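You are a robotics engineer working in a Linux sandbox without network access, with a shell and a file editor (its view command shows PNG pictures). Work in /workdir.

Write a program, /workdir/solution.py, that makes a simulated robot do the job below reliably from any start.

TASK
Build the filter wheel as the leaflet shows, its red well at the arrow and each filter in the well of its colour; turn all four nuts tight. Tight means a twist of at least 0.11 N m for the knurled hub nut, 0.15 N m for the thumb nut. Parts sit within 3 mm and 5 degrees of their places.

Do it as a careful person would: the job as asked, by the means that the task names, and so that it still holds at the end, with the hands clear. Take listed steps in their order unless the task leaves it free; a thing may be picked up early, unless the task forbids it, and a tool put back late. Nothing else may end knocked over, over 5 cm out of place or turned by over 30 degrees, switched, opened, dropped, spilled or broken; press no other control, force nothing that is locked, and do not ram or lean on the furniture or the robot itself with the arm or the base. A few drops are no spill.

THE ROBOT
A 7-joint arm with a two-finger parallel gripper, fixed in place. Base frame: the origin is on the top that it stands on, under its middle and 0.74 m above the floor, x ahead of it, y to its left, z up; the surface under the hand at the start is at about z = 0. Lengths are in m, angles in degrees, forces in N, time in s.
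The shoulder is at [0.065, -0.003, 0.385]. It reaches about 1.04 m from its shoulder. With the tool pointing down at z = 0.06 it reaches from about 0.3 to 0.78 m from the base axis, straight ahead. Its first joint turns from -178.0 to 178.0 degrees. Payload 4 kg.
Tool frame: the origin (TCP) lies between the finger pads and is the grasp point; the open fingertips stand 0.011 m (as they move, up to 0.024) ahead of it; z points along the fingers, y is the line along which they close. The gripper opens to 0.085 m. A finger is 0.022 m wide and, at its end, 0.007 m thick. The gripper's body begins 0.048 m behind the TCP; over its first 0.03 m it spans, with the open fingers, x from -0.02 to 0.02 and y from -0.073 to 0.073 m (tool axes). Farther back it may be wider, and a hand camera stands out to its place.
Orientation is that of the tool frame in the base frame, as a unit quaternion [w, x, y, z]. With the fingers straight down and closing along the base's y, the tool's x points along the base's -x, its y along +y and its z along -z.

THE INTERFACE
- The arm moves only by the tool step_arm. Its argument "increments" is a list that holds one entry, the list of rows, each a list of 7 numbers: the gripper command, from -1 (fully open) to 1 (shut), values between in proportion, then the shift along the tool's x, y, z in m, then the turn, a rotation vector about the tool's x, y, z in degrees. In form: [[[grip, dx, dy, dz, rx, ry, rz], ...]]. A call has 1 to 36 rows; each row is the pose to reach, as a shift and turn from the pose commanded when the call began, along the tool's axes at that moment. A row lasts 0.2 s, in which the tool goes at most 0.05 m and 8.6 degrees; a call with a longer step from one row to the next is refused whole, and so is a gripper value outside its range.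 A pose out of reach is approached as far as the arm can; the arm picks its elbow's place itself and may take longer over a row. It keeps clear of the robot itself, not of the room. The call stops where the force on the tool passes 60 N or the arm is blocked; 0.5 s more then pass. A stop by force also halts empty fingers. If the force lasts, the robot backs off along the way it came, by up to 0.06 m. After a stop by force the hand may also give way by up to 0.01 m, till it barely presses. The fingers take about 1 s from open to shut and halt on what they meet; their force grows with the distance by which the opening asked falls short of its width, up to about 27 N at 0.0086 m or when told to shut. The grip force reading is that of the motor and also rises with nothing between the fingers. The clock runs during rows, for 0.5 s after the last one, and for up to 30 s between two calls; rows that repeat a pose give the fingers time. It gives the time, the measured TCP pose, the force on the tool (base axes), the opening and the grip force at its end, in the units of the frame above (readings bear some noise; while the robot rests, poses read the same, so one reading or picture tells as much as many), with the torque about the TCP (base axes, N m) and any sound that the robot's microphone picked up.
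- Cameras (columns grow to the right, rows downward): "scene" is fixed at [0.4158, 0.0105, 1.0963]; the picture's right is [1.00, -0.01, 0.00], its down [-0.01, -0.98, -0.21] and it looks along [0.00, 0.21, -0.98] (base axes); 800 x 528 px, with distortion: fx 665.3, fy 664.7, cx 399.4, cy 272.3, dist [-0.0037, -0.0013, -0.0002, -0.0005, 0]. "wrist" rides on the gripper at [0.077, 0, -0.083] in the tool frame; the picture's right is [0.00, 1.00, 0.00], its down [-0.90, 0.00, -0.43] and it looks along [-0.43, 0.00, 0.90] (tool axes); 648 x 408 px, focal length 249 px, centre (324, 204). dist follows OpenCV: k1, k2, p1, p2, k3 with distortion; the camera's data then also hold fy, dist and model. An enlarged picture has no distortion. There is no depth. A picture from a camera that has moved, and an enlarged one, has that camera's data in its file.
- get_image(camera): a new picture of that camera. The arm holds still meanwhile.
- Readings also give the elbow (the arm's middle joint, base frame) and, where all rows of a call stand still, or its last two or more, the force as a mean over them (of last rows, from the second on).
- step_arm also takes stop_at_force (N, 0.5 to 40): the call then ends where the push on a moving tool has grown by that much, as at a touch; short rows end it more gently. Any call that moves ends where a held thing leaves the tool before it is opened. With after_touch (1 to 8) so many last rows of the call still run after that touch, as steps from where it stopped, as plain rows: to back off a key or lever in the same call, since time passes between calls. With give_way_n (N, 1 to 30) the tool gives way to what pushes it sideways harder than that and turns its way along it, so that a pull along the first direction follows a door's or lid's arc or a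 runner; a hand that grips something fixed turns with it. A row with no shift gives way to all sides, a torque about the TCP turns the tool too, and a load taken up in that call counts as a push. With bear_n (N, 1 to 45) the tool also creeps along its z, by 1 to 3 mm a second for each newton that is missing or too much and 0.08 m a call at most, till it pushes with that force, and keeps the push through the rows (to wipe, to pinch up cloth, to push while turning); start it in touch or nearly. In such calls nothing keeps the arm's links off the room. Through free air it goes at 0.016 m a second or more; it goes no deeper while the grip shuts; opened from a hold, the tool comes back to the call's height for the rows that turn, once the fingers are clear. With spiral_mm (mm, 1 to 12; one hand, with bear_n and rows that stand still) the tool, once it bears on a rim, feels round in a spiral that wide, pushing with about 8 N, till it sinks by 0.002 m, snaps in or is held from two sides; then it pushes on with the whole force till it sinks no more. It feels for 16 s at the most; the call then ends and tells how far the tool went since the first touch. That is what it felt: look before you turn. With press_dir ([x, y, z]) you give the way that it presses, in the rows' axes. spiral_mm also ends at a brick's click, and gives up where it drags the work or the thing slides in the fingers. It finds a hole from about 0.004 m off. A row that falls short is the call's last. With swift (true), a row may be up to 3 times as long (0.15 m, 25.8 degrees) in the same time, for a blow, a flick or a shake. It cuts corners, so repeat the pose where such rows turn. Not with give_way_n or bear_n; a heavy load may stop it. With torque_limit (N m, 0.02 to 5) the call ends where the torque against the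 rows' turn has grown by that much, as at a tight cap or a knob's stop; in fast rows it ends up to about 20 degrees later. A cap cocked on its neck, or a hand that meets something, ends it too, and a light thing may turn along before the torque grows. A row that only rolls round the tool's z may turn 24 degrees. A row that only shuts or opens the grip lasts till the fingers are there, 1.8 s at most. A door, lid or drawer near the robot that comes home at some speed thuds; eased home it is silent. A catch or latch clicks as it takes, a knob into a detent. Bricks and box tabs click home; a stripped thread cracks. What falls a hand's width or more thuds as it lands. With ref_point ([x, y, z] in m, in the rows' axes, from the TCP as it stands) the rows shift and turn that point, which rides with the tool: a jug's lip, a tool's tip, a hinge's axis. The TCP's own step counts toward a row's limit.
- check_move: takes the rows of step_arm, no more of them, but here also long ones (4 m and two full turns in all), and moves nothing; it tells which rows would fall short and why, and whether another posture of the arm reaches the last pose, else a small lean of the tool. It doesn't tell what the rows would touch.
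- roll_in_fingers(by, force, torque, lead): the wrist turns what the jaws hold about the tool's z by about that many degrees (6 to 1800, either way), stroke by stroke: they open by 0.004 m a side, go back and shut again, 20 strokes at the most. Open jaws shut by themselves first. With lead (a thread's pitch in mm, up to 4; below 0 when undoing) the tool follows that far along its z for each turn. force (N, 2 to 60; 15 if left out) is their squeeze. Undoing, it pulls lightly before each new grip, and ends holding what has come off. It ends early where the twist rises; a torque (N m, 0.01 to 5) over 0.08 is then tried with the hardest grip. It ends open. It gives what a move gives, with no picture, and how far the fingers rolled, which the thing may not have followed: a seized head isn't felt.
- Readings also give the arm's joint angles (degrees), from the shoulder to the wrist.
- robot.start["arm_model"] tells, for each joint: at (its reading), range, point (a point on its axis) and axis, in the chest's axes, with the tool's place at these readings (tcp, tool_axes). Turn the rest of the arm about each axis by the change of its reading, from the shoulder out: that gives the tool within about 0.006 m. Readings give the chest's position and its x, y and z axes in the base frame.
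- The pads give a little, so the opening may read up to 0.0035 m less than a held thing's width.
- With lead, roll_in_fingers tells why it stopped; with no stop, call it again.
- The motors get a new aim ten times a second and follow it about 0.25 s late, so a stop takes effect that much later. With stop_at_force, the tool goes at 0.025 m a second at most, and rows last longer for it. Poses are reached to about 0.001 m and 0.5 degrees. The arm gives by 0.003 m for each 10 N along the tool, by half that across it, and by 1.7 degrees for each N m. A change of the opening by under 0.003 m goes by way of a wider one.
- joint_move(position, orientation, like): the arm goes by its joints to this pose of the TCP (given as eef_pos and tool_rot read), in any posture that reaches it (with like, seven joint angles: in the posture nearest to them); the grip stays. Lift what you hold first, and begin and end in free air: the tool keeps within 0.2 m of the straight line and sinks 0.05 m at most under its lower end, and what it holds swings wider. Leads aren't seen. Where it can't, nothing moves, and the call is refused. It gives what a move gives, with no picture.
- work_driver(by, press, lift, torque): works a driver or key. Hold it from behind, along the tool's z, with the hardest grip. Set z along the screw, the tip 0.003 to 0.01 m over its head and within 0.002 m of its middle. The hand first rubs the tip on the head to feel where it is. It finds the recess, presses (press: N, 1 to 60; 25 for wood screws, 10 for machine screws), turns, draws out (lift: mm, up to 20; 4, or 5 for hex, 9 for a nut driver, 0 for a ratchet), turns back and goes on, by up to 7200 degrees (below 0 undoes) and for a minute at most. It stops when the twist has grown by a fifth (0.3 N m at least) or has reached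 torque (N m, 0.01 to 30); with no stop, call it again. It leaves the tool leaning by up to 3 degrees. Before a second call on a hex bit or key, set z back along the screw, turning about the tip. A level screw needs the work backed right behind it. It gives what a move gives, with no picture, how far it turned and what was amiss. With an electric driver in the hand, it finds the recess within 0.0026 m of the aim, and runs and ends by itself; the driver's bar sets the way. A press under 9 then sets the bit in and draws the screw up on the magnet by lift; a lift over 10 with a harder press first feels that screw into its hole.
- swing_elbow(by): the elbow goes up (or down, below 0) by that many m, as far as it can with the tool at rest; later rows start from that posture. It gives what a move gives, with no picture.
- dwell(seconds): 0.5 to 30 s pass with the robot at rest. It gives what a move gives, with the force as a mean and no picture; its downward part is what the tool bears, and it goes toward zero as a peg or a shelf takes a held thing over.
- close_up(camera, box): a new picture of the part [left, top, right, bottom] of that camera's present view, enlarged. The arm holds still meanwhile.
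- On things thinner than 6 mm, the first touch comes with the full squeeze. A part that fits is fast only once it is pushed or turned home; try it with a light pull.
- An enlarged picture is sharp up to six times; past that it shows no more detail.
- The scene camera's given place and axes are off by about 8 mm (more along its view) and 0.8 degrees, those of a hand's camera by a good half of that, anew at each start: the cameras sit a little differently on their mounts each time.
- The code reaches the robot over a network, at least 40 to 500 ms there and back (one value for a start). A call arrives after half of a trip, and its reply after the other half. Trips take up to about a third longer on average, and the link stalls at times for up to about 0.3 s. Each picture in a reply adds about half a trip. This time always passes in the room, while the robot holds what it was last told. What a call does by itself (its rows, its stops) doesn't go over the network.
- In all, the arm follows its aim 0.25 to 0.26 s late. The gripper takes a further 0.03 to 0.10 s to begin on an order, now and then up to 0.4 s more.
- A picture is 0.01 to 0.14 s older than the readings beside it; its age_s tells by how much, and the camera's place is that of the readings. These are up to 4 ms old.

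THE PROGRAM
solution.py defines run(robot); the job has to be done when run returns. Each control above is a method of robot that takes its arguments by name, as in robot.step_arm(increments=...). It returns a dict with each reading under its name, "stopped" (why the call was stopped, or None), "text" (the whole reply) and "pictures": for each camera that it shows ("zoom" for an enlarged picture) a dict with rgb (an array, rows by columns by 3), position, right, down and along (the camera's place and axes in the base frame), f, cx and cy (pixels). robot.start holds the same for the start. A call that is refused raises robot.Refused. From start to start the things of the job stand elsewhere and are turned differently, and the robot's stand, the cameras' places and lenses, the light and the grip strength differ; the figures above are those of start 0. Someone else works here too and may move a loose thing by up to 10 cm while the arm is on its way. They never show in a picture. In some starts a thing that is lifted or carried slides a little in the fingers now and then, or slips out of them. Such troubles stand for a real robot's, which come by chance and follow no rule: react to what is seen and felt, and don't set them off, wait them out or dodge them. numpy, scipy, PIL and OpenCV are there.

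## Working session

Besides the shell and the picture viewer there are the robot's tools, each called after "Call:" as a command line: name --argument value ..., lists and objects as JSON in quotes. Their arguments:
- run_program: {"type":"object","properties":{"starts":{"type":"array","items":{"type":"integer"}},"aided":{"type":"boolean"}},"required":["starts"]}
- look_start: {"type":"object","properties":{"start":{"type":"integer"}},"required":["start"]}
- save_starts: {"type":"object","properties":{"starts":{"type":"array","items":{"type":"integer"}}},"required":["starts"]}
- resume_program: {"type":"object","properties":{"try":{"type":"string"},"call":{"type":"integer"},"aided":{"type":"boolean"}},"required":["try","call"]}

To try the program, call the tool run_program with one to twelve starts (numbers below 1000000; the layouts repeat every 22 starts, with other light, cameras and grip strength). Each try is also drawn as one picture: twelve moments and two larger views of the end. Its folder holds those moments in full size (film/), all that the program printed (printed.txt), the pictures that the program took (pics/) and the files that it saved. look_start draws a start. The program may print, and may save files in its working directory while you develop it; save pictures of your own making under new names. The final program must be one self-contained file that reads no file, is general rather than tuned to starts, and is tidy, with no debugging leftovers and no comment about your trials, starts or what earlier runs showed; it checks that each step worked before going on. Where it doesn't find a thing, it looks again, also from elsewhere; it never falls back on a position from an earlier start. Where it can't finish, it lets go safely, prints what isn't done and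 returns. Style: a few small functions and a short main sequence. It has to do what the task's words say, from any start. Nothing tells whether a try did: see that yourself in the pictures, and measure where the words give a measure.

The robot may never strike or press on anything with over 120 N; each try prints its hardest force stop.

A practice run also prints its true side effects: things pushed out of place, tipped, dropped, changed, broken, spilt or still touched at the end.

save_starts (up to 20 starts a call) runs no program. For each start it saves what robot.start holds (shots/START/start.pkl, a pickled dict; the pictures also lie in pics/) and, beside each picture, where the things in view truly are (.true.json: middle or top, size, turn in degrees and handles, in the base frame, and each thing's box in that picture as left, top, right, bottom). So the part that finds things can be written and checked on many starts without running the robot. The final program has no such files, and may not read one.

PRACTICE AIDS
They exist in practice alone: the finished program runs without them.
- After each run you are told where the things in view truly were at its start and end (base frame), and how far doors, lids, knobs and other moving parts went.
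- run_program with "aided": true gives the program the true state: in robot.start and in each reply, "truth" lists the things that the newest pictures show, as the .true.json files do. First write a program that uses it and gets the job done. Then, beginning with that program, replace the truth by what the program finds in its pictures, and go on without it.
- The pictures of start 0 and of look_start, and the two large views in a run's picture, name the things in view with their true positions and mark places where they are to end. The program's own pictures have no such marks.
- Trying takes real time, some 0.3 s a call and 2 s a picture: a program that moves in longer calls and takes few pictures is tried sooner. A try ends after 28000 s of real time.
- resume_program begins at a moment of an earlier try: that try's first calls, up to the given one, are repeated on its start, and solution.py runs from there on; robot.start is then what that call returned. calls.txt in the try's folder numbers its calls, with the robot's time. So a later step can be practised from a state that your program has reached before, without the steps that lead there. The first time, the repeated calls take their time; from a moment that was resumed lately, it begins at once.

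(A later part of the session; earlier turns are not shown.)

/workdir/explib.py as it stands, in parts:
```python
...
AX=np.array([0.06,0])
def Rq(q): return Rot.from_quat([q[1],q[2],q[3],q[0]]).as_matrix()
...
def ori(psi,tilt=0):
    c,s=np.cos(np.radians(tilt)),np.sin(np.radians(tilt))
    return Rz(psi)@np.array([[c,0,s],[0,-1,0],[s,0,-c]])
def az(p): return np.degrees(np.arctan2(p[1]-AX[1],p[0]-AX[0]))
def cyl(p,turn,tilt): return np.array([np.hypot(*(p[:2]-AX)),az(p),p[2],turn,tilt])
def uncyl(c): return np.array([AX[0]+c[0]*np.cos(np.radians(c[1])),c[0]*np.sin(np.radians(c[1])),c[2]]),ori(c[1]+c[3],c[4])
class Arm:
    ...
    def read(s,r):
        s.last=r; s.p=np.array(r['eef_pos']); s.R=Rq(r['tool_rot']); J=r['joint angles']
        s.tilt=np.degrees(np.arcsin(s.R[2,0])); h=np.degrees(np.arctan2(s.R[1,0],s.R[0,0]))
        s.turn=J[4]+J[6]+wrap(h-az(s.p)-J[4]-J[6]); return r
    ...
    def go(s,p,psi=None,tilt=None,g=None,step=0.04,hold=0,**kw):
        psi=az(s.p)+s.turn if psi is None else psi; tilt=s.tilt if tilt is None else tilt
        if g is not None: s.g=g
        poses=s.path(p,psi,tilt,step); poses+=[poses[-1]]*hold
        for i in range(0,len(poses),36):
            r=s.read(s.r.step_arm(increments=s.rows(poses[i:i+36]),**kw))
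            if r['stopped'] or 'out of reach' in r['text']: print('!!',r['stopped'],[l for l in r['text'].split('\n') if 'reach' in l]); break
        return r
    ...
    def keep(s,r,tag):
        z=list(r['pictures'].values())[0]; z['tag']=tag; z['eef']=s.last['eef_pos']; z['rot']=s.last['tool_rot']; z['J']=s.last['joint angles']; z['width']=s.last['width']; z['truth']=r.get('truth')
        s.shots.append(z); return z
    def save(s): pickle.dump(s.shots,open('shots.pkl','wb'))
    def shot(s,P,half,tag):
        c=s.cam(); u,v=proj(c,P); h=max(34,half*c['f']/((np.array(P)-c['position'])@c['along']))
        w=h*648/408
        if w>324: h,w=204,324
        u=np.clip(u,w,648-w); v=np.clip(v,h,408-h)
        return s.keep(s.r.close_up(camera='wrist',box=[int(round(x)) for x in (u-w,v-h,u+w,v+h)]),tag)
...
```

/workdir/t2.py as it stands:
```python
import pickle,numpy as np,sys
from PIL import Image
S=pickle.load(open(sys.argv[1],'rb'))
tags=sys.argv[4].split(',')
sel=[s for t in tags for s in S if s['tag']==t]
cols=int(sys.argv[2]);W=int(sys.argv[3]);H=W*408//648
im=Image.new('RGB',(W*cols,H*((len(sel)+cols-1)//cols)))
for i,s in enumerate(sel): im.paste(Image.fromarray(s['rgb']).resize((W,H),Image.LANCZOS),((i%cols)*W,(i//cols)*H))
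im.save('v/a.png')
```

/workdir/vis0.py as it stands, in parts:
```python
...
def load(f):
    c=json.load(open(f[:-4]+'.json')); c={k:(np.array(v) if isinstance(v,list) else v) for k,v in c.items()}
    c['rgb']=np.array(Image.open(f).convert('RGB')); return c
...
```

```bash
cd /workdir; cat runs/006*/printed.txt | cut -c1-600 | head -16
```

```text
go [0.45, 0.0, 0.2] 0 0 -> [1.4 0.9 1. ] -0.1 0.0 [-1.0, 27.8, -1.5, 113.8, 1.4, 38.3, -1.4] [0.2571, -0.0086, 0.7572] 5.2
CHK [0.45, 0.0, 0.1] 0 0 0.98 {'stopped': None, 'text': 'every row is in reach', 'every row is in reach': ''}
CHK [0.95, 0.0, 0.1] 0 0 0.89 {'stopped': None, 'text': 'would fall short: row 10, 11, 12, 13 (row 10: joint 4 at its end (1 is at the shoulder); short by 0.04 m and 0.0 degrees; no clear posture reaches the last pose from here)', 'would fall short': 'row 10, 11, 12, 13 (row 10: joint 4 at its end (1 is at the shoulder); short by 0.04 m and 0.0 degrees; no clear posture reaches the last pose from here)'}
CHK [0.14, 0.02, 0.03] 0 0 0.62 {'stopped': None, 'text': 'would fall short: row 5, 6, 7, 8, 9, 10 (row 5: joint 4 at its end (1 is at the shoulder); short by 0.003 m and 0.0 degrees; no clear posture reaches the last pose from here; it does with the tool turned by [-26.0, 15.0, 0.0] degrees about the base axes)', 'would fall short': 'row 5, 6, 7, 8, 9, 10 (row 5: joint 4 at its end (1 is at the shoulder); short by 0.003 m and 0.0 degrees; no clear posture reaches the last pose from here; it does with the tool turned by [-26.0, 15.0, 0.0] degrees about the base axes)'}
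CHK [0.14, 0.02, 0.03] 0 -30 0.31 {'stopped': None, 'text': 'every row is in reach', 'every row is in reach': ''}
CHK [0.14, 0.02, 0.03] 170 45 1.73 {'stopped': None, 'text': "would fall short: row 24 (row 24: the arm would meet the robot's body; short by 0.014 m and 325.0 degrees; another posture of the arm reaches the last pose)", 'would fall short': "row 24 (row 24: the arm would meet the robot's body; short by 0.014 m and 325.0 degrees; another posture of the arm reaches the last pose)"}
CHK [0.14, 0.02, 0.03] 90 45 0.6 {'stopped': None, 'text': 'would fall short: row 5, 6, 7, 8, 9, 10, 11, 12, 13, 14, 15 (row 5: joint 4 at its end (1 is at the shoulder); short by 0.009 m and 3.0 degrees; no clear posture reaches the last pose from here)', 'would fall short': 'row 5, 6, 7, 8, 9, 10, 11, 12, 13, 14, 15 (row 5: joint 4 at its end (1 is at the shoulder); short by 0.009 m and 3.0 degrees; no clear posture reaches the last pose from here)'}
CHK [0.14, 0.02, 0.03] 130 45 0.69 {'stopped': None, 'text': 'would fall short: row 7, 8, 9, 10, 11, 12, 13, 14, 15, 16, 17, 18, 19 (row 7: joint 4 at its end (1 is at the shoulder); short by 0.007 m and 2.0 degrees; no clear posture reaches the last pose from here; it does with the tool turned by [-17.0, 12.0, 21.0] degrees about the base axes)', 'would fall short': 'row 7, 8, 9, 10, 11, 12, 13, 14, 15, 16, 17, 18, 19 (row 7: joint 4 at its end (1 is at the shoulder); short by 0.007 m and 2.0 degrees; no clear posture reaches the last pose from here; it does with the tool turned by [-17.0, 12
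CHK [0.14, 0.02, 0.03] 130 60 0.66 {'stopped': None, 'text': 'would fall short: row 7, 8, 9, 10, 11, 12, 13, 14, 15, 19, 20 (row 7: joint 4 at its end (1 is at the shoulder); short by 0.018 m and 7.0 degrees; no clear posture reaches the last pose from here; it does with the tool turned by [-12.0, 9.0, 26.0] degrees about the base axes)', 'would fall short': 'row 7, 8, 9, 10, 11, 12, 13, 14, 15, 19, 20 (row 7: joint 4 at its end (1 is at the shoulder); short by 0.018 m and 7.0 degrees; no clear posture reaches the last pose from here; it does with the tool turned by [-12.0, 9.0, 26.0] degrees 
CHK [0.14, 0.02, 0.03] -130 45 0.77 {'stopped': None, 'text': 'would fall short: row 6, 7, 8, 9, 10, 11, 12, 13, 14, 15, 16 (row 6: joint 4 at its end (1 is at the shoulder); short by 0.018 m and 6.0 degrees; no clear posture reaches the last pose from here)', 'would fall short': 'row 6, 7, 8, 9, 10, 11, 12, 13, 14, 15, 16 (row 6: joint 4 at its end (1 is at the shoulder); short by 0.018 m and 6.0 degrees; no clear posture reaches the last pose from here)'}
CHK [0.14, 0.02, 0.03] 170 60 3.39 {'stopped': None, 'text': "would fall short: row 25 (row 25: the arm would meet the robot's body; short by 0.013 m and 320.0 degrees; another posture of the arm reaches the last pose)", 'would fall short': "row 25 (row 25: the arm would meet the robot's body; short by 0.013 m and 320.0 degrees; another posture of the arm reaches the last pose)"}
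CHK [0.1, 0.26, 0.03] 0 0 0.3 {'stopped': None, 'text': 'every row is in reach', 'every row is in reach': ''}
CHK [0.1, 0.26, 0.03] 90 0 1.06 {'stopped': None, 'text': "would fall short: row 18, 19, 20, 21, 22 (row 18: the arm would meet the robot's body; short by 0.008 m and 3.0 degrees; no clear posture reaches the last pose from here)", 'would fall short': "row 18, 19, 20, 21, 22 (row 18: the arm would meet the robot's body; short by 0.008 m and 3.0 degrees; no clear posture reaches the last pose from here)"}
CHK [0.1, 0.26, 0.03] -90 0 1.05 {'stopped': None, 'text': "would fall short: row 14, 15 (row 14: the arm would meet the robot's body; short by 0.021 m and 0.0 degrees; no clear posture reaches the last pose from here)", 'would fall short': "row 14, 15 (row 14: the arm would meet the robot's body; short by 0.021 m and 0.0 degrees; no clear posture reaches the last pose from here)"}
CHK [0.1, 0.26, 0.03] 0 -20 0.29 {'stopped': None, 'text': 'every row is in reach', 'every row is in reach': ''}
CHK [0.1, 0.26, 0.03] 150 20 0.49 {'stopped': None, 'text': 'every row is in reach', 'every row is in reach': ''}
```

```bash
cd /workdir; cat > t7.py <<'E'
from vis0 import *
from explib import Rq
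S=pickle.load(open('runs/005_start0/shots.pkl','rb'))
last=None
for c in S[:60]:
    R=Rq(c['rot']); C=np.stack([c['right'],c['down'],c['along']],1)
    M=np.array([[0,-.9027,-.4304],[1,0,0],[0,-.4304,.9027]])
    if c['tag'] in('base','post0','bush','cell'): print(c['tag'],R.T@(c['position']-c['eef'])*1e3,Rot.from_matrix(R.T@C@M.T).as_rotvec(degrees=True),c['position'])
E
python3 t7.py; python3 t2.py runs/006_start15/shots.pkl 3 640 s,hand
cat > body.py <<'E'
def run(robot):
    a=Arm(robot)
    P=np.array([0.421,0.007,0.016])
    a.go([0.42,0.0,0.2],0,0)
    a.go([0.42,0.0,0.13],0,0,hold=1)
    def rep(tag,r):
        a.read(r); z=a.keep(robot.get_image(camera='wrist'),tag); print(tag,r['eef_pos'],r['tool_rot'],z['position'],z['along'],r['joint angles'],r['t'])
    rep('first',a.last)
    for k in range(2): rep('dwell',robot.dwell(seconds=0.5))
    for k in range(3): rep('zero',robot.step_arm(increments=[[[-1,0,0,0,0,0,0]]]))
    for k in range(4): rep('small',robot.step_arm(increments=[[[-1,0.0003,0,0,0,0,0]]]))
    for k in range(4): rep('smallhold',robot.step_arm(increments=[[[-1,-0.0003,0,0,0,0,0]]*5]))
    for k in range(6): rep('z',robot.step_arm(increments=[[[-1,0,0,0.005*j*(-1)**k,0,0,0] for j in (1,2,3,4)]]))
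    for k in range(4): rep('zf',robot.step_arm(increments=[[[-1,0,0,0.005*j*(-1)**k,0,0,0] for j in (1,2,3,4)]],stop_at_force=5))
    a.save()
E
cat explib.py body.py > solution.py
```

```text
base [ 76.8123  -0.7397 -83.2744] [-0.0028 -0.0357  0.0206] [0.2788 0.2703 0.2473]
post0 [ 76.9087  -0.7132 -83.2746] [-0.0043 -0.0506  0.0381] [0.2787 0.2703 0.2473]
base [ 76.1691  -0.2649 -83.5208] [ 0.0049 -0.0406 -0.0046] [0.3228 0.3199 0.2767]
post0 [ 76.1691  -0.2649 -83.5208] [ 0.0174 -0.0406 -0.0345] [0.3228 0.3199 0.2767]
base [ 75.9927   0.3329 -83.0873] [-0.1081  0.1303  0.0395] [0.365  0.3401 0.2335]
post0 [ 75.9667   0.2363 -82.9874] [-0.1095  0.1228  0.0015] [0.3649 0.3401 0.2334]
base [ 76.2572   0.9888 -83.4882] [-0.0168  0.073   0.038 ] [0.3388 0.2799 0.2691]
post0 [ 76.3113   1.0685 -83.4612] [-0.025   0.0724  0.0391] [0.3389 0.2799 0.2691]
base [ 76.7083   0.8492 -83.4091] [-0.0818  0.2233 -0.0656] [0.5019 0.3659 0.1907]
post0 [ 76.6303   0.8645 -83.5926] [-0.097   0.2767 -0.0637] [0.5019 0.3659 0.1909]
base [ 77.6446   0.4018 -82.7042] [ 0.0629  0.0567 -0.0389] [0.4081 0.2755 0.2411]
post0 [ 77.6636   0.2482 -82.6264] [ 0.0599  0.0399 -0.057 ] [0.4082 0.2756 0.241 ]
base [ 77.878   -0.3336 -82.9069] [ 0.0446 -0.0704  0.0418] [0.3505 0.2081 0.2677]
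post0 [ 77.878   -0.3336 -82.9069] [ 0.0493 -0.0681  0.0064] [0.3505 0.2081 0.2677]
bush [ 76.8826   1.0684 -82.8025] [-0.0479  0.0202  0.0513] [0.4267 0.1162 0.1992]
bush [ 76.8502   0.8941 -83.024 ] [ 0.0165  0.1223 -0.0185] [0.512  0.1526 0.1616]
bush [ 76.5242   1.1697 -82.8574] [ 0.0096  0.1237 -0.0234] [0.5774 0.1779 0.1302]
cell [ 76.9769   1.1539 -82.9282] [0.0396 0.0844 0.0432] [0.5162 0.1382 0.192 ]
cell [ 76.979    0.6837 -82.8923] [-0.081   0.102   0.0361] [0.6031 0.1702 0.1548]
cell [ 77.0032   1.1374 -82.7306] [0.0218 0.0167 0.0139] [0.6701 0.1917 0.122 ]
```

View /workdir/v/a.png

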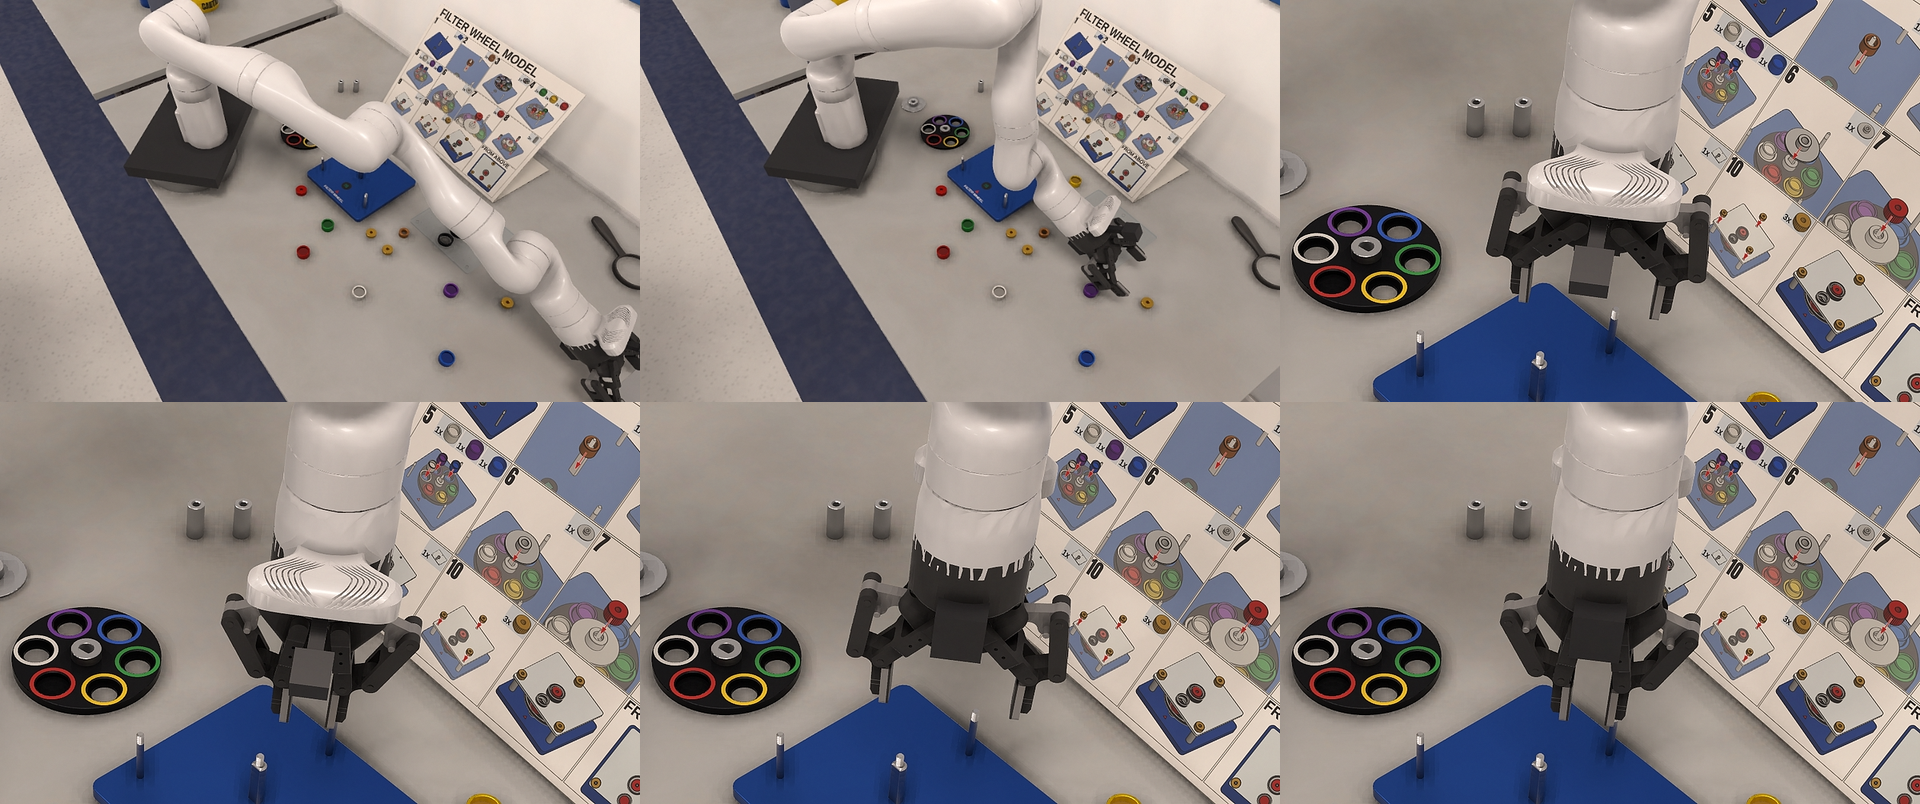

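Call:
run_program --starts '[15]'

```text
start 15: the program ran to its end; ended at 41 s after 49 calls; force stops 0; side effects: none; picture: runs/007_start15/film.png
truly, at the start (base frame, m): wheel base middle [0.421, 0.007, 0.035], turned -41.0 degrees; bronze bush middle [0.535, -0.134, 0.006], turned 35.0 degrees; filter wheel middle [0.255, 0.149, 0.009], turned -29.0 degrees; filter cell middle [0.33, -0.226, 0.008], turned 168.0 degrees; filter cell middle [0.596, 0.032, 0.008], turned 10.0 degrees; filter cell middle [0.368, -0.145, 0.008], turned 6.0 degrees; filter cell middle [0.637, -0.409, 0.008], turned -42.0 degrees; filter cell middle [0.64, -0.263, 0.008], turned -21.0 degrees; filter cell middle [0.46, -0.302, 0.008], turned -21.0 degrees; clamp disc middle [0.146, 0.246, 0.007], turned -66.0 degrees; spacer sleeve middle [0.36, 0.347, 0.019], turned -120.0 degrees; spacer sleeve middle [0.318, 0.339, 0.019], turned -52.0 degrees; wheel cover middle [0.663, -0.097, 0.009], turned -43.0 degrees; knurled hub nut middle [0.289, -0.054, 0.006], turned 160.0 degrees; thumb nut middle [0.465, -0.15, 0.007], turned -60.0 degrees; thumb nut middle [0.75, -0.271, 0.007], turned -78.0 degrees
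truly, at the end (base frame, m): wheel base middle [0.421, 0.007, 0.035], turned -41.0 degrees; bronze bush middle [0.535, -0.134, 0.006], turned 35.0 degrees; filter wheel middle [0.255, 0.149, 0.009], turned -29.0 degrees; filter cell middle [0.33, -0.226, 0.008], turned 168.0 degrees; filter cell middle [0.596, 0.032, 0.008], turned 10.0 degrees; filter cell middle [0.368, -0.145, 0.008], turned 6.0 degrees; filter cell middle [0.637, -0.409, 0.008], turned -42.0 degrees; filter cell middle [0.64, -0.263, 0.008], turned -21.0 degrees; filter cell middle [0.46, -0.302, 0.008], turned -21.0 degrees; clamp disc middle [0.146, 0.246, 0.007], turned -66.0 degrees; spacer sleeve middle [0.318, 0.339, 0.019], turned -52.0 degrees; wheel cover middle [0.663, -0.097, 0.009], turned -43.0 degrees; knurled hub nut middle [0.289, -0.054, 0.006], turned 160.0 degrees; thumb nut middle [0.465, -0.15, 0.007], turned -60.0 degrees; thumb nut middle [0.75, -0.271, 0.007], turned -78.0 degrees; thumb nut middle [0.505, -0.187, 0.007], turned 149.0 degrees
e-04  2.115e-01] [-0.429   0.004  -0.9033] [-1.0, 35.1, -0.9, 122.7, 1.3, 22.2, -1.3] 15.3
small [0.4207, -0.0007, 0.1294] [0.0, 1.0, -0.004, 0.0] [4.978e-01 1.000e-04 2.126e-01] [-0.4291  0.0041 -0.9033] [-1.0, 35.0, -0.9, 122.7, 1.3, 22.3, -1.4] 16.4
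smallhold [0.4207, -0.0007, 0.1294] [0.0, 1.0, -0.004, 0.0] [4.977e-01 1.000e-04 2.125e-01] [-0.4293  0.0041 -0.9032] [-1.0, 35.0, -0.9, 122.7, 1.3, 22.3, -1.4] 18.2
smallhold [0.4208, -0.0007, 0.1283] [0.0, 1.0, -0.004, 0.0] [ 4.979e-01 -1.000e-04  2.113e-01] [-0.4295  0.0041 -0.9031] [-1.0, 35.1, -0.9, 122.7, 1.3, 22.2, -1.4] 20.1
smallhold [0.4196, -0.0007, 0.1283] [0.0, 1.0, -0.004, 0.0] [ 4.968e-01 -2.000e-04  2.115e-01] [-0.4292  0.0039 -0.9032] [-1.0, 35.1, -0.9, 122.9, 1.3, 22.0, -1.3] 21.9
smallhold [0.4195, 0.0003, 0.1294] [0.0, 1.0, -0.004, 0.0] [0.4967 0.0006 0.2123] [-0.4294  0.0038 -0.9031] [-0.9, 34.9, -0.9, 122.9, 1.3, 22.2, -1.5] 23.9
z [0.4199, -0.0003, 0.1086] [0.0, 1.0, -0.004, -0.001] [4.972e-01 4.000e-04 1.916e-01] [-0.4303  0.0038 -0.9027] [-0.8, 38.1, -0.7, 123.2, 1.3, 18.7, -1.5] 25.5
z [0.4195, -0.0005, 0.128] [0.0, 1.0, -0.004, 0.0] [ 0.4969 -0.      0.2113] [-0.4292  0.0038 -0.9032] [-1.0, 35.1, -0.9, 122.9, 1.3, 22.0, -1.3] 27.1
z [0.4194, -0.0007, 0.1089] [0.0, 1.0, -0.004, 0.0] [ 4.963e-01 -3.000e-04  1.915e-01] [-0.4301  0.0037 -0.9028] [-0.9, 38.1, -0.8, 123.3, 1.3, 18.7, -1.4] 28.8
z [0.4198, -0.0004, 0.1294] [0.0, 1.0, -0.004, 0.001] [ 0.497  -0.      0.2123] [-0.4286  0.0039 -0.9035] [-1.0, 34.9, -0.9, 122.9, 1.3, 22.1, -1.3] 30.4
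z [0.4191, -0.0007, 0.1089] [0.0, 1.0, -0.004, -0.001] [ 4.964e-01 -2.000e-04  1.922e-01] [-0.4301  0.0039 -0.9028] [-0.9, 38.0, -0.7, 123.4, 1.3, 18.7, -1.4] 32.0
z [0.4196, -0.0001, 0.1294] [0.0, 1.0, -0.004, 0.0] [4.968e-01 3.000e-04 2.125e-01] [-0.4289  0.0039 -0.9033] [-0.9, 34.9, -0.9, 122.9, 1.3, 22.2, -1.4] 33.7
zf [0.4185, -0.0003, 0.1091] [0.0, 1.0, -0.004, -0.001] [4.960e-01 2.000e-04 1.924e-01] [-0.43    0.0038 -0.9028] [-0.8, 37.9, -0.7, 123.5, 1.3, 18.7, -1.4] 35.3
zf [0.4196, 0.0, 0.1291] [0.0, 1.0, -0.004, 0.0] [4.968e-01 3.000e-04 2.123e-01] [-0.429   0.0038 -0.9033] [-0.9, 35.0, -0.9, 122.9, 1.2, 22.2, -1.4] 37.0
zf [0.4202, -0.0002, 0.1088] [0.0, 1.0, -0.004, -0.001] [4.973e-01 4.000e-04 1.920e-01] [-0.4302  0.0039 -0.9027] [-0.8, 38.1, -0.7, 123.2, 1.3, 18.8, -1.4] 38.6
zf [0.4193, -0.0002, 0.1288] [0.0, 1.0, -0.004, 0.0] [4.964e-01 2.000e-04 2.121e-01] [-0.4294  0.004  -0.9031] [-0.9, 35.0, -0.9, 122.9, 1.2, 22.1, -1.3] 40.3
```

```bash
cd /workdir; head -12 runs/007*/printed.txt; sed -e "s/^V=\[s for s in S if s\['tag'\] in.*/&\nfrom explib import Rq\nMM=np.array([[0,-.9027,-.4304],[1,0,0],[0,-.4304,.9027]])\nimport sys\nfor s in V:\n    R=Rq(s['rot']);C=R@MM\n    if sys.argv[1] in 'ab': s['position']=np.array(s['eef'])+R@[.0769,0,-.083]\n    if sys.argv[1]=='a': s['right'],s['down'],s['along']=C.T/" -e "s/^np.save.*//" t3.py > t3b.py; for k in a b; do python3 t3b.py $k | tail -15 | grep -v sensor; done
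```

```text
first [0.4196, 0.0002, 0.1281] [0.0, 1.0, -0.004, 0.0] [0.4966 0.0007 0.2114] [-0.4297  0.004  -0.903 ] [-0.9, 35.1, -0.9, 122.9, 1.3, 22.1, -1.5] 6.5
dwell [0.4197, 0.0003, 0.1283] [0.0, 1.0, -0.004, 0.0] [0.4966 0.0008 0.2116] [-0.4293  0.004  -0.9032] [-0.9, 35.1, -0.9, 122.9, 1.3, 22.0, -1.5] 7.8
dwell [0.4196, 0.0002, 0.1283] [0.0, 1.0, -0.004, 0.0] [0.4966 0.0008 0.2115] [-0.4293  0.004  -0.9032] [-0.9, 35.1, -0.9, 122.9, 1.3, 22.0, -1.5] 9.1
zero [0.4196, 0.0003, 0.1283] [0.0, 1.0, -0.004, 0.0] [0.4966 0.0008 0.2115] [-0.4294  0.004  -0.9031] [-0.9, 35.1, -0.9, 122.9, 1.3, 22.0, -1.5] 10.2
zero [0.4196, 0.0003, 0.1283] [0.0, 1.0, -0.004, 0.0] [0.4966 0.0008 0.2115] [-0.4293  0.004  -0.9032] [-0.9, 35.1, -0.9, 122.9, 1.3, 22.0, -1.5] 11.2
zero [0.4196, 0.0002, 0.1283] [0.0, 1.0, -0.004, 0.0] [0.4966 0.0008 0.2115] [-0.4293  0.0041 -0.9032] [-0.9, 35.1, -0.9, 122.9, 1.3, 22.0, -1.5] 12.2
small [0.4197, 0.0002, 0.1283] [0.0, 1.0, -0.004, 0.0] [0.4966 0.0008 0.2115] [-0.4293  0.004  -0.9032] [-0.9, 35.1, -0.9, 122.9, 1.3, 22.0, -1.5] 13.3
small [0.4206, 0.0004, 0.1283] [0.0, 1.0, -0.004, 0.0] [0.4977 0.0009 0.2114] [-0.4294  0.0036 -0.9031] [-0.8, 35.1, -0.9, 122.7, 1.3, 22.2, -1.5] 14.3
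small [0.4208, -0.0005, 0.1282] [0.0, 1.0, -0.004, 0.0] [ 4.979e-01 -3.000e-04  2.115e-01] [-0.429   0.004  -0.9033] [-1.0, 35.1, -0.9, 122.7, 1.3, 22.2, -1.3] 15.3
small [0.4207, -0.0007, 0.1294] [0.0, 1.0, -0.004, 0.0] [4.978e-01 1.000e-04 2.126e-01] [-0.4291  0.0041 -0.9033] [-1.0, 35.0, -0.9, 122.7, 1.3, 22.3, -1.4] 16.4
smallhold [0.4207, -0.0007, 0.1294] [0.0, 1.0, -0.004, 0.0] [4.977e-01 1.000e-04 2.125e-01] [-0.4293  0.0041 -0.9032] [-1.0, 35.0, -0.9, 122.7, 1.3, 22.3, -1.4] 18.2
smallhold [0.4208, -0.0007, 0.1283] [0.0, 1.0, -0.004, 0.0] [ 4.979e-01 -1.000e-04  2.113e-01] [-0.4295  0.0041 -0.9031] [-1.0, 35.1, -0.9, 122.7, 1.3, 22.2, -1.4] 20.1
[  -3.0002    3.5151    0.5143    3.6044   -1.1507   -5.5751  350.7654  291.5435 -279.5126   15.3885   94.8447   93.3925  -45.6508   11.9434] 0.09651620292082191 1794
base 466 [-0.14, -0.44, 0.02, -0.1] 0.1
base 508 [0.07, 0.15, -0.22, -0.29] 0.11
base 419 [-0.12, 0.03, -0.09, 0.03] 0.15
base 488 [-0.03, -0.01, 0.01, -0.02] 0.07
base 472 [None, -0.46, -0.37, 0.02] 0.77
base 438 [-0.13, -0.15, 0.16, 0.2] 0.41
base 514 [0.05, 0.13, 0.06, 0.06] 0.08
[  -3.2169    3.4877    2.3314    3.638     0.0684   -7.5942  350.9657  291.7184 -190.6768   15.6911   94.0642   92.6044  -45.3219   11.8386] 0.0938368822242617 1882
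base 466 [-0.05, -0.33, 0.12, 0.05] 0.1
base 508 [0.02, 0.04, -0.2, -0.15] 0.07
base 419 [-0.01, 0.4, 0.15, -0.07] 0.09
base 488 [-0.01, -0.0, -0.01, 0.0] 0.07
base 472 [None, 0.5, 0.13, -0.27] 0.08
base 438 [-0.47, -0.15, 0.11, 0.08] 0.44
base 514 [0.11, 0.08, -0.08, 0.1] 0.1
```

```bash
cd /workdir; cat > body.py <<'E'
def run(robot):
    a=Arm(robot); T={}
    def note(tr):
        for t in tr or []: T[(t['name'],tuple(t['centre']))]=t
    note(robot.start.get('truth'))
    for j in range(3):
        for i in range(3):
            z=a.keep(robot.close_up(camera='scene',box=[i*250,j*165,i*250+300,j*165+198]),'tile')
    B=np.array([t for t in T.values() if t['name']=='wheel base'][0]['centre']); A=az(B)
    def box(b,tag):
        z=a.keep(robot.close_up(camera='wrist',box=b),tag); note(z['truth'])
    a.go([a.p[0],a.p[1],max(a.p[2],0.3)])
    sgn=np.sign(a.turn)
    for turn,tilt,h,back in [(140,0,0.15,0.02),(50,0,0.22,0.0),(-45,0,0.12,0.04),(-135,0,0.17,0.02),(0,-22,0.16,0.02)]:
        psi=A+turn*sgn; R=ori(psi,tilt)
        a.go(np.array([B[0],B[1],0.016])-R[:,2]*h-R[:,0]*back,psi,tilt,hold=1)
        print(a.last['joint angles'])
        box([105,0,543,276],'cal')
    a.keep(robot.get_image(camera='scene'),'scene2'); note(a.shots[-1]['truth'])
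    rng=np.random.default_rng(int(abs(a.p[0])*1e5))
    L=[t for t in T.values() if t['name']!='wheel base']
    pick=[t for t in L if t['name'] in('clamp disc','wheel cover','spacer sleeve')]+[L[i] for i in rng.choice(len(L),3,replace=False)]
    pick.sort(key=lambda t:az(t['centre']))
    for t in pick:
        P=np.array(t['centre']); r=np.hypot(*(P[:2]-AX)); tilt=float(np.interp(r,[0.08,0.27,0.28,0.70,0.72,0.95],[-32,-8,0,0,20,55]))
        R=ori(az(P),tilt)
        q=cyl(a.p,0,0); q[0]=0.42; q[2]=0.18; a.go(uncyl(q)[0],az(a.p),0); q[1]=az(P); a.go(uncyl(q)[0],az(P),0)
        a.go(P+[0,0,0.015]-R[:,2]*0.135,az(P),tilt,hold=1); print(t['name'],round(r,2),tilt,a.last['joint angles'])
        box([133,0,515,240],'wide')
        a.shot(P,0.11 if 'cover' in t['name'] else 0.075 if 'wheel' in t['name'] else 0.04,'near')
    a.shots[0]['all']=list(T.values())
    a.save()
E
cat explib.py body.py > solution.py
```

```text
(no output)
```

Call:
run_program --starts '[44,45,46,47]' --aided true

```text
start 44: the program ran to its end; ended at 74 s after 61 calls; force stops 0; side effects: none; picture: runs/008_start44/film.png
truly, at the start (base frame, m): wheel base middle [0.351, 0.292, 0.035], turned 0.0 degrees; bronze bush middle [0.396, 0.098, 0.006], turned 77.0 degrees; filter wheel middle [0.125, 0.329, 0.009], turned 4.0 degrees; filter cell middle [0.489, 0.107, 0.008], turned 105.0 degrees; filter cell middle [0.552, 0.216, 0.008], turned -50.0 degrees; filter cell middle [0.744, 0.238, 0.008], turned 36.0 degrees; filter cell middle [0.716, 0.291, 0.008], turned -67.0 degrees; filter cell middle [0.424, 0.148, 0.008], turned 88.0 degrees; filter cell middle [0.496, 0.182, 0.008], turned 69.0 degrees; clamp disc middle [-0.009, 0.285, 0.007],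 turned -31.0 degrees; spacer sleeve middle [0.165, 0.235, 0.019], turned -149.0 degrees; wheel cover middle [0.558, 0.407, 0.009], turned -4.0 degrees; knurled hub nut middle [0.318, 0.461, 0.006], turned -104.0 degrees; thumb nut middle [0.518, 0.279, 0.007], turned 18.0 degrees; thumb nut middle [0.835, 0.405, 0.007], turned 88.0 degrees; thumb nut middle [0.734, 0.441, 0.007], turned 106.0 degrees
truly, at the end (base frame, m): wheel base middle [0.351, 0.292, 0.035], turned 0.0 degrees; bronze bush middle [0.396, 0.098, 0.006], turned 77.0 degrees; filter wheel middle [0.125, 0.329, 0.009], turned 4.0 degrees; filter cell middle [0.489, 0.107, 0.008], turned 105.0 degrees; filter cell middle [0.552, 0.216, 0.008], turned -50.0 degrees; filter cell middle [0.744, 0.238, 0.008], turned 36.0 degrees; filter cell middle [0.716, 0.291, 0.008], turned -67.0 degrees; filter cell middle [0.424, 0.148, 0.008], turned 88.0 degrees; filter cell middle [0.496, 0.182, 0.008], turned 69.0 degrees; clamp disc middle [-0.009, 0.285, 0.007], turned -31.0 degrees; spacer sleeve middle [0.05, 0.584, 0.019], turned -62.0 degrees; spacer sleeve middle [0.165, 0.235, 0.019], turned -149.0 degrees; spacer sleeve middle [0.024, 0.428, 0.019], turned 128.0 degrees; wheel cover middle [0.558, 0.407, 0.009], turned -4.0 degrees; knurled hub nut middle [0.318, 0.461, 0.006], turned -104.0 degrees; thumb nut middle [0.518, 0.279, 0.007], turned 18.0 degrees
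[38.5, 35.5, -6.7, 108.5, 6.5, 36.3, 135.7]
[58.8, 26.4, 19.2, 108.3, -11.8, 47.0, 61.8]
[74.5, 39.5, 35.5, 119.4, -41.3, 33.6, -9.4]
[86.4, 47.1, 63.7, 108.9, -50.7, 58.2, -89.2]
[60.6, 52.5, 29.7, 79.3, -20.6, 76.6, 17.3]
filter cell 0.44 0.0 [39.1, 41.5, 38.0, 106.9, -35.8, 44.2, 32.7]
wheel cover 0.64 0.0 [53.0, 61.2, 34.0, 57.8, -31.5, 69.1, 16.7]
knurled hub nut 0.53 0.0 [76.7, 47.5, 28.9, 89.3, -28.1, 50.4, 23.2]
spacer sleeve 0.26 -9.592746923198952 [87.9, 30.2, 29.9, 127.4, -22.7, 37.9, 25.1]
spacer sleeve 0.58 0.0 [96.6, 50.5, 11.6, 73.6, -10.6, 56.8, 7.6]
spacer sleeve 0.58 0.0 [96.5, 50.5, 11.5, 73.2, -10.9, 57.4, 7.7]
spacer sleeve 0.43 0.0 [99.8, 35.1, 7.3, 108.3, -6.8, 37.0, 6.5]
clamp disc 0.29 0.0 [87.0, 28.2, -21.6, 133.6, 26.8, 21.9, -27.9]

start 45: the program ran to its end; ended at 57 s after 61 calls; force stops 0; side effects: none; picture: runs/008_start45/film.png
truly, at the start (base frame, m): wheel base middle [0.493, -0.075, 0.035], turned -46.0 degrees; bronze bush middle [0.511, 0.136, 0.006], turned 0.0 degrees; filter wheel middle [0.337, 0.085, 0.009], turned -5.0 degrees; filter cell middle [0.534, -0.467, 0.008], turned -128.0 degrees; filter cell middle [0.28, -0.151, 0.008], turned -100.0 degrees; filter cell middle [0.606, 0.023, 0.008], turned -89.0 degrees; filter cell middle [0.357, -0.237, 0.008], turned 10.0 degrees; filter cell middle [0.69, -0.419, 0.008], turned -178.0 degrees; filter cell middle [0.583, -0.256, 0.008], turned 48.0 degrees; clamp disc middle [0.335, 0.341, 0.007], turned -48.0 degrees; spacer sleeve middle [0.546, 0.079, 0.019], turned -124.0 degrees; spacer sleeve middle [0.364, -0.167, 0.019], turned -133.0 degrees; spacer sleeve middle [0.307, 0.22, 0.019], turned -69.0 degrees; wheel cover middle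 [0.725, -0.163, 0.009], turned -38.0 degrees; knurled hub nut middle [0.426, 0.18, 0.006], turned 160.0 degrees; thumb nut middle [0.883, -0.322, 0.007], turned 67.0 degrees
truly, at the end (base frame, m): wheel base middle [0.493, -0.075, 0.035], turned -46.0 degrees; bronze bush middle [0.511, 0.136, 0.006], turned 0.0 degrees; filter wheel middle [0.337, 0.085, 0.009], turned -5.0 degrees; filter cell middle [0.534, -0.467, 0.008], turned -128.0 degrees; filter cell middle [0.28, -0.151, 0.008], turned -100.0 degrees; filter cell middle [0.606, 0.023, 0.008], turned -89.0 degrees; filter cell middle [0.357, -0.237, 0.008], turned 10.0 degrees; filter cell middle [0.69, -0.419, 0.008], turned -178.0 degrees; filter cell middle [0.583, -0.256, 0.008], turned 48.0 degrees; clamp disc middle [0.335, 0.341, 0.007], turned -48.0 degrees; spacer sleeve middle [0.546, 0.079, 0.019], turned -124.0 degrees; spacer sleeve middle [0.364, -0.167, 0.019], turned -133.0 degrees; spacer sleeve middle [0.307, 0.22, 0.019], turned -69.0 degrees; wheel cover middle [0.725, -0.163, 0.009], turned -38.0 degrees; knurled hub nut middle [0.426, 0.18, 0.006], turned 160.0 degrees; thumb nut middle [0.883, -0.322, 0.007], turned 67.0 degrees
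[-11.0, 37.7, -3.8, 103.0, 3.6, 39.4, -144.8]
[-30.9, 32.7, -31.0, 101.8, 20.9, 51.2, -69.2]
[-44.8, 48.7, -47.5, 111.4, 52.2, 44.6, 1.7]
[-50.4, 57.9, -69.7, 101.4, 59.6, 66.5, 86.3]
[-27.3, 59.5, -38.0, 70.0, 28.4, 82.8, -20.8]
filter cell 0.27 -8.399769881452244 [-67.5, 39.4, -46.7, 126.4, 42.2, 41.6, -44.7]
filter cell 0.76 25.57131904559003 [-52.1, 58.9, -35.9, 79.3, 59.7, 32.6, -42.6]
spacer sleeve 0.35 0.0 [-62.9, 38.2, -48.1, 122.4, 46.2, 39.6, -45.8]
thumb nut 0.88 44.91838678429949 [-36.5, 66.4, -29.4, 78.3, 118.3, 19.2, -98.4]
wheel cover 0.68 0.0 [-26.4, 72.5, -49.0, 39.4, 46.5, 80.5, -16.1]
spacer sleeve 0.49 0.0 [-22.1, 54.8, -55.5, 93.6, 50.3, 60.1, -39.9]
spacer sleeve 0.33 0.0 [-0.8, 44.8, -62.5, 125.0, 57.8, 47.6, -58.2]
clamp disc 0.44 0.0 [15.3, 54.9, -60.2, 105.2, 57.2, 57.3, -49.5]

start 46: the program ran to its end; ended at 55 s after 61 calls; force stops 0; side effects: none; picture: runs/008_start46/film.png
truly, at the start (base frame, m): wheel base middle [0.449, 0.003, 0.035], turned -46.0 degrees; bronze bush middle [0.14, 0.016, 0.006], turned 17.0 degrees; filter wheel middle [0.256, 0.174, 0.009], turned -122.0 degrees; filter cell middle [0.478, -0.203, 0.008], turned 19.0 degrees; filter cell middle [0.357, 0.115, 0.008], turned -117.0 degrees; filter cell middle [0.462, -0.336, 0.008], turned -18.0 degrees; filter cell middle [0.542, -0.237, 0.008], turned -141.0 degrees; filter cell middle [0.538, -0.357, 0.008], turned 156.0 degrees; filter cell middle [0.421, -0.181, 0.008], turned 168.0 degrees; clamp disc middle [0.095, 0.263, 0.007], turned -165.0 degrees; spacer sleeve middle [0.283, -0.141, 0.019], turned 161.0 degrees; spacer sleeve middle [0.533, 0.149, 0.019], turned 33.0 degrees; spacer sleeve middle [0.372, 0.31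, 0.019], turned -95.0 degrees; wheel cover middle [0.663, -0.091, 0.009], turned -48.0 degrees; knurled hub nut middle [0.51, -0.146, 0.006], turned 23.0 degrees; thumb nut middle [0.657, -0.283, 0.007], turned 173.0 degrees
truly, at the end (base frame, m): wheel base middle [0.449, 0.003, 0.035], turned -46.0 degrees; bronze bush middle [0.14, 0.016, 0.006], turned 17.0 degrees; filter wheel middle [0.256, 0.174, 0.009], turned -122.0 degrees; filter cell middle [0.478, -0.203, 0.008], turned 19.0 degrees; filter cell middle [0.357, 0.115, 0.008], turned -117.0 degrees; filter cell middle [0.462, -0.336, 0.008], turned -18.0 degrees; filter cell middle [0.542, -0.237, 0.008], turned -141.0 degrees; filter cell middle [0.538, -0.357, 0.008], turned 156.0 degrees; filter cell middle [0.421, -0.181, 0.008], turned 168.0 degrees; clamp disc middle [0.095, 0.263, 0.007], turned -165.0 degrees; spacer sleeve middle [0.283, -0.141, 0.019], turned 161.0 degrees; spacer sleeve middle [0.533, 0.149, 0.019], turned 33.0 degrees; spacer sleeve middle [0.372, 0.31, 0.019], turned -95.0 degrees; wheel cover middle [0.663, -0.091, 0.009], turned -48.0 degrees; knurled hub nut middle [0.51, -0.146, 0.006], turned 23.0 degrees; thumb nut middle [0.657, -0.283, 0.007], turned 173.0 degrees
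[22.0, 35.2, 28.5, 114.1, -27.1, 37.0, -115.5]
[6.3, 23.5, 7.9, 112.2, -4.5, 44.5, -45.4]
[-15.1, 35.4, -15.0, 121.6, 20.1, 25.7, 30.0]
[-32.3, 39.7, -45.4, 111.2, 39.5, 46.0, 100.0]
[-4.1, 47.9, -7.6, 83.9, 5.1, 70.3, -4.5]
spacer sleeve 0.26 -8.77847525021052 [-33.2, 27.6, -1.1, 127.0, 0.8, 34.0, -0.7]
thumb nut 0.66 0.0 [-25.5, 61.7, -0.5, 50.7, 0.7, 67.7, 0.0]
knurled hub nut 0.47 0.0 [-20.5, 40.4, -3.8, 99.6, 3.9, 40.2, -3.1]
wheel cover 0.61 0.0 [-10.8, 54.3, -4.7, 67.2, 4.6, 58.7, -3.1]
spacer sleeve 0.5 0.0 [9.8, 41.9, -11.9, 94.0, 11.0, 45.2, -8.8]
spacer sleeve 0.44 0.0 [33.1, 37.4, -17.2, 105.8, 16.8, 39.1, -15.0]
clamp disc 0.27 -8.591325097420114 [62.1, 32.6, -26.7, 126.6, 23.8, 34.5, -24.6]
clamp disc 0.27 -8.591325097420114 [63.3, 32.7, -25.7, 126.3, 23.6, 34.7, -24.8]

start 47: the program ran to its end; ended at 68 s after 61 calls; force stops 0; side effects: none; picture: runs/008_start47/film.png
truly, at the start (base frame, m): wheel base middle [0.425, 0.283, 0.035], turned 91.0 degrees; bronze bush middle [0.274, 0.405, 0.006], turned -8.0 degrees; filter wheel middle [0.198, 0.264, 0.009], turned -3.0 degrees; filter cell middle [0.603, 0.457, 0.008], turned 5.0 degrees; filter cell middle [0.713, 0.109, 0.008], turned -16.0 degrees; filter cell middle [0.472, 0.103, 0.008], turned -92.0 degrees; filter cell middle [0.858, 0.236, 0.008], turned -57.0 degrees; filter cell middle [0.584, 0.386, 0.008], turned -156.0 degrees; filter cell middle [0.531, 0.029, 0.008], turned -98.0 degrees; clamp disc middle [0.006, 0.408, 0.007], turned 87.0 degrees; spacer sleeve middle [0.37, 0.142, 0.019], turned -104.0 degrees; spacer sleeve middle [0.088, 0.326, 0.019], turned 123.0 degrees; spacer sleeve middle [0.516, 0.407, 0.019], turned 143.0 degrees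; wheel cover middle [0.859, 0.385, 0.009], turned 163.0 degrees; knurled hub nut middle [0.536, 0.09, 0.006], turned -123.0 degrees; thumb nut middle [0.704, -0.008, 0.007], turned -83.0 degrees
truly, at the end (base frame, m): wheel base middle [0.425, 0.283, 0.035], turned 91.0 degrees; bronze bush middle [0.274, 0.405, 0.006], turned -8.0 degrees; filter wheel middle [0.198, 0.264, 0.009], turned -3.0 degrees; filter cell middle [0.603, 0.457, 0.008], turned 5.0 degrees; filter cell middle [0.713, 0.109, 0.008], turned -16.0 degrees; filter cell middle [0.472, 0.103, 0.008], turned -92.0 degrees; filter cell middle [0.858, 0.236, 0.008], turned -57.0 degrees; filter cell middle [0.584, 0.386, 0.008], turned -156.0 degrees; filter cell middle [0.531, 0.029, 0.008], turned -98.0 degrees; clamp disc middle [0.006, 0.408, 0.007], turned 87.0 degrees; spacer sleeve middle [0.37, 0.142, 0.019], turned -104.0 degrees; spacer sleeve middle [0.088, 0.326, 0.019], turned 123.0 degrees; spacer sleeve middle [0.516, 0.407, 0.019], turned 143.0 degrees; wheel cover middle [0.859, 0.385, 0.009], turned 163.0 degrees; knurled hub nut middle [0.536, 0.09, 0.006], turned -123.0 degrees; thumb nut middle [0.704, -0.008, 0.007], turned -83.0 degrees
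[39.2, 39.4, 5.2, 98.7, -5.2, 42.2, 146.4]
[59.2, 33.4, 32.3, 99.1, -21.4, 53.5, 69.5]
[72.8, 48.3, 49.1, 109.2, -49.8, 47.5, -3.5]
[78.8, 56.1, 71.0, 99.9, -57.5, 68.8, -88.1]
[55.4, 60.1, 40.1, 66.1, -29.2, 86.4, 20.4]
thumb nut 0.64 0.0 [18.3, 64.9, 49.9, 58.0, -45.8, 74.0, 23.5]
filter cell 0.47 0.0 [34.1, 48.7, 50.1, 101.2, -46.1, 53.1, 39.7]
spacer sleeve 0.34 0.0 [58.6, 34.3, 48.1, 126.3, -44.2, 37.8, 45.7]
wheel cover 0.89 45.40077636526913 [13.7, 65.0, -22.0, 78.2, -57.2, -14.7, 72.1]
spacer sleeve 0.61 0.0 [59.9, 57.9, 40.4, 67.4, -36.8, 67.1, 22.5]
spacer sleeve 0.33 0.0 [95.8, 27.1, 14.3, 127.3, -13.9, 27.1, 14.3]
spacer sleeve 0.33 0.0 [94.3, 26.6, 12.3, 128.0, -12.2, 26.1, 13.0]
clamp disc 0.41 0.0 [99.9, 34.8, 3.5, 112.8, -3.5, 32.3, 3.5]
```

```bash
cd /workdir; ls runs; cat runs/*start4[4-7]/printed.txt | cut -c1-250
```

```text
003_start17
004_start0
005_start0
006_start15
007_start15
008_start44
008_start45
008_start46
008_start47
[38.5, 35.5, -6.7, 108.5, 6.5, 36.3, 135.7]
[58.8, 26.4, 19.2, 108.3, -11.8, 47.0, 61.8]
[74.5, 39.5, 35.5, 119.4, -41.3, 33.6, -9.4]
[86.4, 47.1, 63.7, 108.9, -50.7, 58.2, -89.2]
[60.6, 52.5, 29.7, 79.3, -20.6, 76.6, 17.3]
filter cell 0.44 0.0 [39.1, 41.5, 38.0, 106.9, -35.8, 44.2, 32.7]
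wheel cover 0.64 0.0 [53.0, 61.2, 34.0, 57.8, -31.5, 69.1, 16.7]
knurled hub nut 0.53 0.0 [76.7, 47.5, 28.9, 89.3, -28.1, 50.4, 23.2]
spacer sleeve 0.26 -9.592746923198952 [87.9, 30.2, 29.9, 127.4, -22.7, 37.9, 25.1]
spacer sleeve 0.58 0.0 [96.6, 50.5, 11.6, 73.6, -10.6, 56.8, 7.6]
spacer sleeve 0.58 0.0 [96.5, 50.5, 11.5, 73.2, -10.9, 57.4, 7.7]
spacer sleeve 0.43 0.0 [99.8, 35.1, 7.3, 108.3, -6.8, 37.0, 6.5]
clamp disc 0.29 0.0 [87.0, 28.2, -21.6, 133.6, 26.8, 21.9, -27.9]
[-11.0, 37.7, -3.8, 103.0, 3.6, 39.4, -144.8]
[-30.9, 32.7, -31.0, 101.8, 20.9, 51.2, -69.2]
[-44.8, 48.7, -47.5, 111.4, 52.2, 44.6, 1.7]
[-50.4, 57.9, -69.7, 101.4, 59.6, 66.5, 86.3]
[-27.3, 59.5, -38.0, 70.0, 28.4, 82.8, -20.8]
filter cell 0.27 -8.399769881452244 [-67.5, 39.4, -46.7, 126.4, 42.2, 41.6, -44.7]
filter cell 0.76 25.57131904559003 [-52.1, 58.9, -35.9, 79.3, 59.7, 32.6, -42.6]
spacer sleeve 0.35 0.0 [-62.9, 38.2, -48.1, 122.4, 46.2, 39.6, -45.8]
thumb nut 0.88 44.91838678429949 [-36.5, 66.4, -29.4, 78.3, 118.3, 19.2, -98.4]
wheel cover 0.68 0.0 [-26.4, 72.5, -49.0, 39.4, 46.5, 80.5, -16.1]
spacer sleeve 0.49 0.0 [-22.1, 54.8, -55.5, 93.6, 50.3, 60.1, -39.9]
spacer sleeve 0.33 0.0 [-0.8, 44.8, -62.5, 125.0, 57.8, 47.6, -58.2]
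clamp disc 0.44 0.0 [15.3, 54.9, -60.2, 105.2, 57.2, 57.3, -49.5]
[22.0, 35.2, 28.5, 114.1, -27.1, 37.0, -115.5]
[6.3, 23.5, 7.9, 112.2, -4.5, 44.5, -45.4]
[-15.1, 35.4, -15.0, 121.6, 20.1, 25.7, 30.0]
[-32.3, 39.7, -45.4, 111.2, 39.5, 46.0, 100.0]
[-4.1, 47.9, -7.6, 83.9, 5.1, 70.3, -4.5]
spacer sleeve 0.26 -8.77847525021052 [-33.2, 27.6, -1.1, 127.0, 0.8, 34.0, -0.7]
thumb nut 0.66 0.0 [-25.5, 61.7, -0.5, 50.7, 0.7, 67.7, 0.0]
knurled hub nut 0.47 0.0 [-20.5, 40.4, -3.8, 99.6, 3.9, 40.2, -3.1]
wheel cover 0.61 0.0 [-10.8, 54.3, -4.7, 67.2, 4.6, 58.7, -3.1]
spacer sleeve 0.5 0.0 [9.8, 41.9, -11.9, 94.0, 11.0, 45.2, -8.8]
spacer sleeve 0.44 0.0 [33.1, 37.4, -17.2, 105.8, 16.8, 39.1, -15.0]
clamp disc 0.27 -8.591325097420114 [62.1, 32.6, -26.7, 126.6, 23.8, 34.5, -24.6]
clamp disc 0.27 -8.591325097420114 [63.3, 32.7, -25.7, 126.3, 23.6, 34.7, -24.8]
[39.2, 39.4, 5.2, 98.7, -5.2, 42.2, 146.4]
[59.2, 33.4, 32.3, 99.1, -21.4, 53.5, 69.5]
[72.8, 48.3, 49.1, 109.2, -49.8, 47.5, -3.5]
[78.8, 56.1, 71.0, 99.9, -57.5, 68.8, -88.1]
[55.4, 60.1, 40.1, 66.1, -29.2, 86.4, 20.4]
thumb nut 0.64 0.0 [18.3, 64.9, 49.9, 58.0, -45.8, 74.0, 23.5]
filter cell 0.47 0.0 [34.1, 48.7, 50.1, 101.2, -46.1, 53.1, 39.7]
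spacer sleeve 0.34 0.0 [58.6, 34.3, 48.1, 126.3, -44.2, 37.8, 45.7]
wheel cover 0.89 45.40077636526913 [13.7, 65.0, -22.0, 78.2, -57.2, -14.7, 72.1]
spacer sleeve 0.61 0.0 [59.9, 57.9, 40.4, 67.4, -36.8, 67.1, 22.5]
spacer sleeve 0.33 0.0 [95.8, 27.1, 14.3, 127.3, -13.9, 27.1, 14.3]
spacer sleeve 0.33 0.0 [94.3, 26.6, 12.3, 128.0, -12.2, 26.1, 13.0]
clamp disc 0.41 0.0 [99.9, 34.8, 3.5, 112.8, -3.5, 32.3, 3.5]
```

```bash
cd /workdir; sed -i -e "s/^ *print(a.last\['joint angles'\])//" -e "s/; print(t\['name'\].*//" body.py; cat explib.py body.py > solution.py
```

```text
(no output)
```

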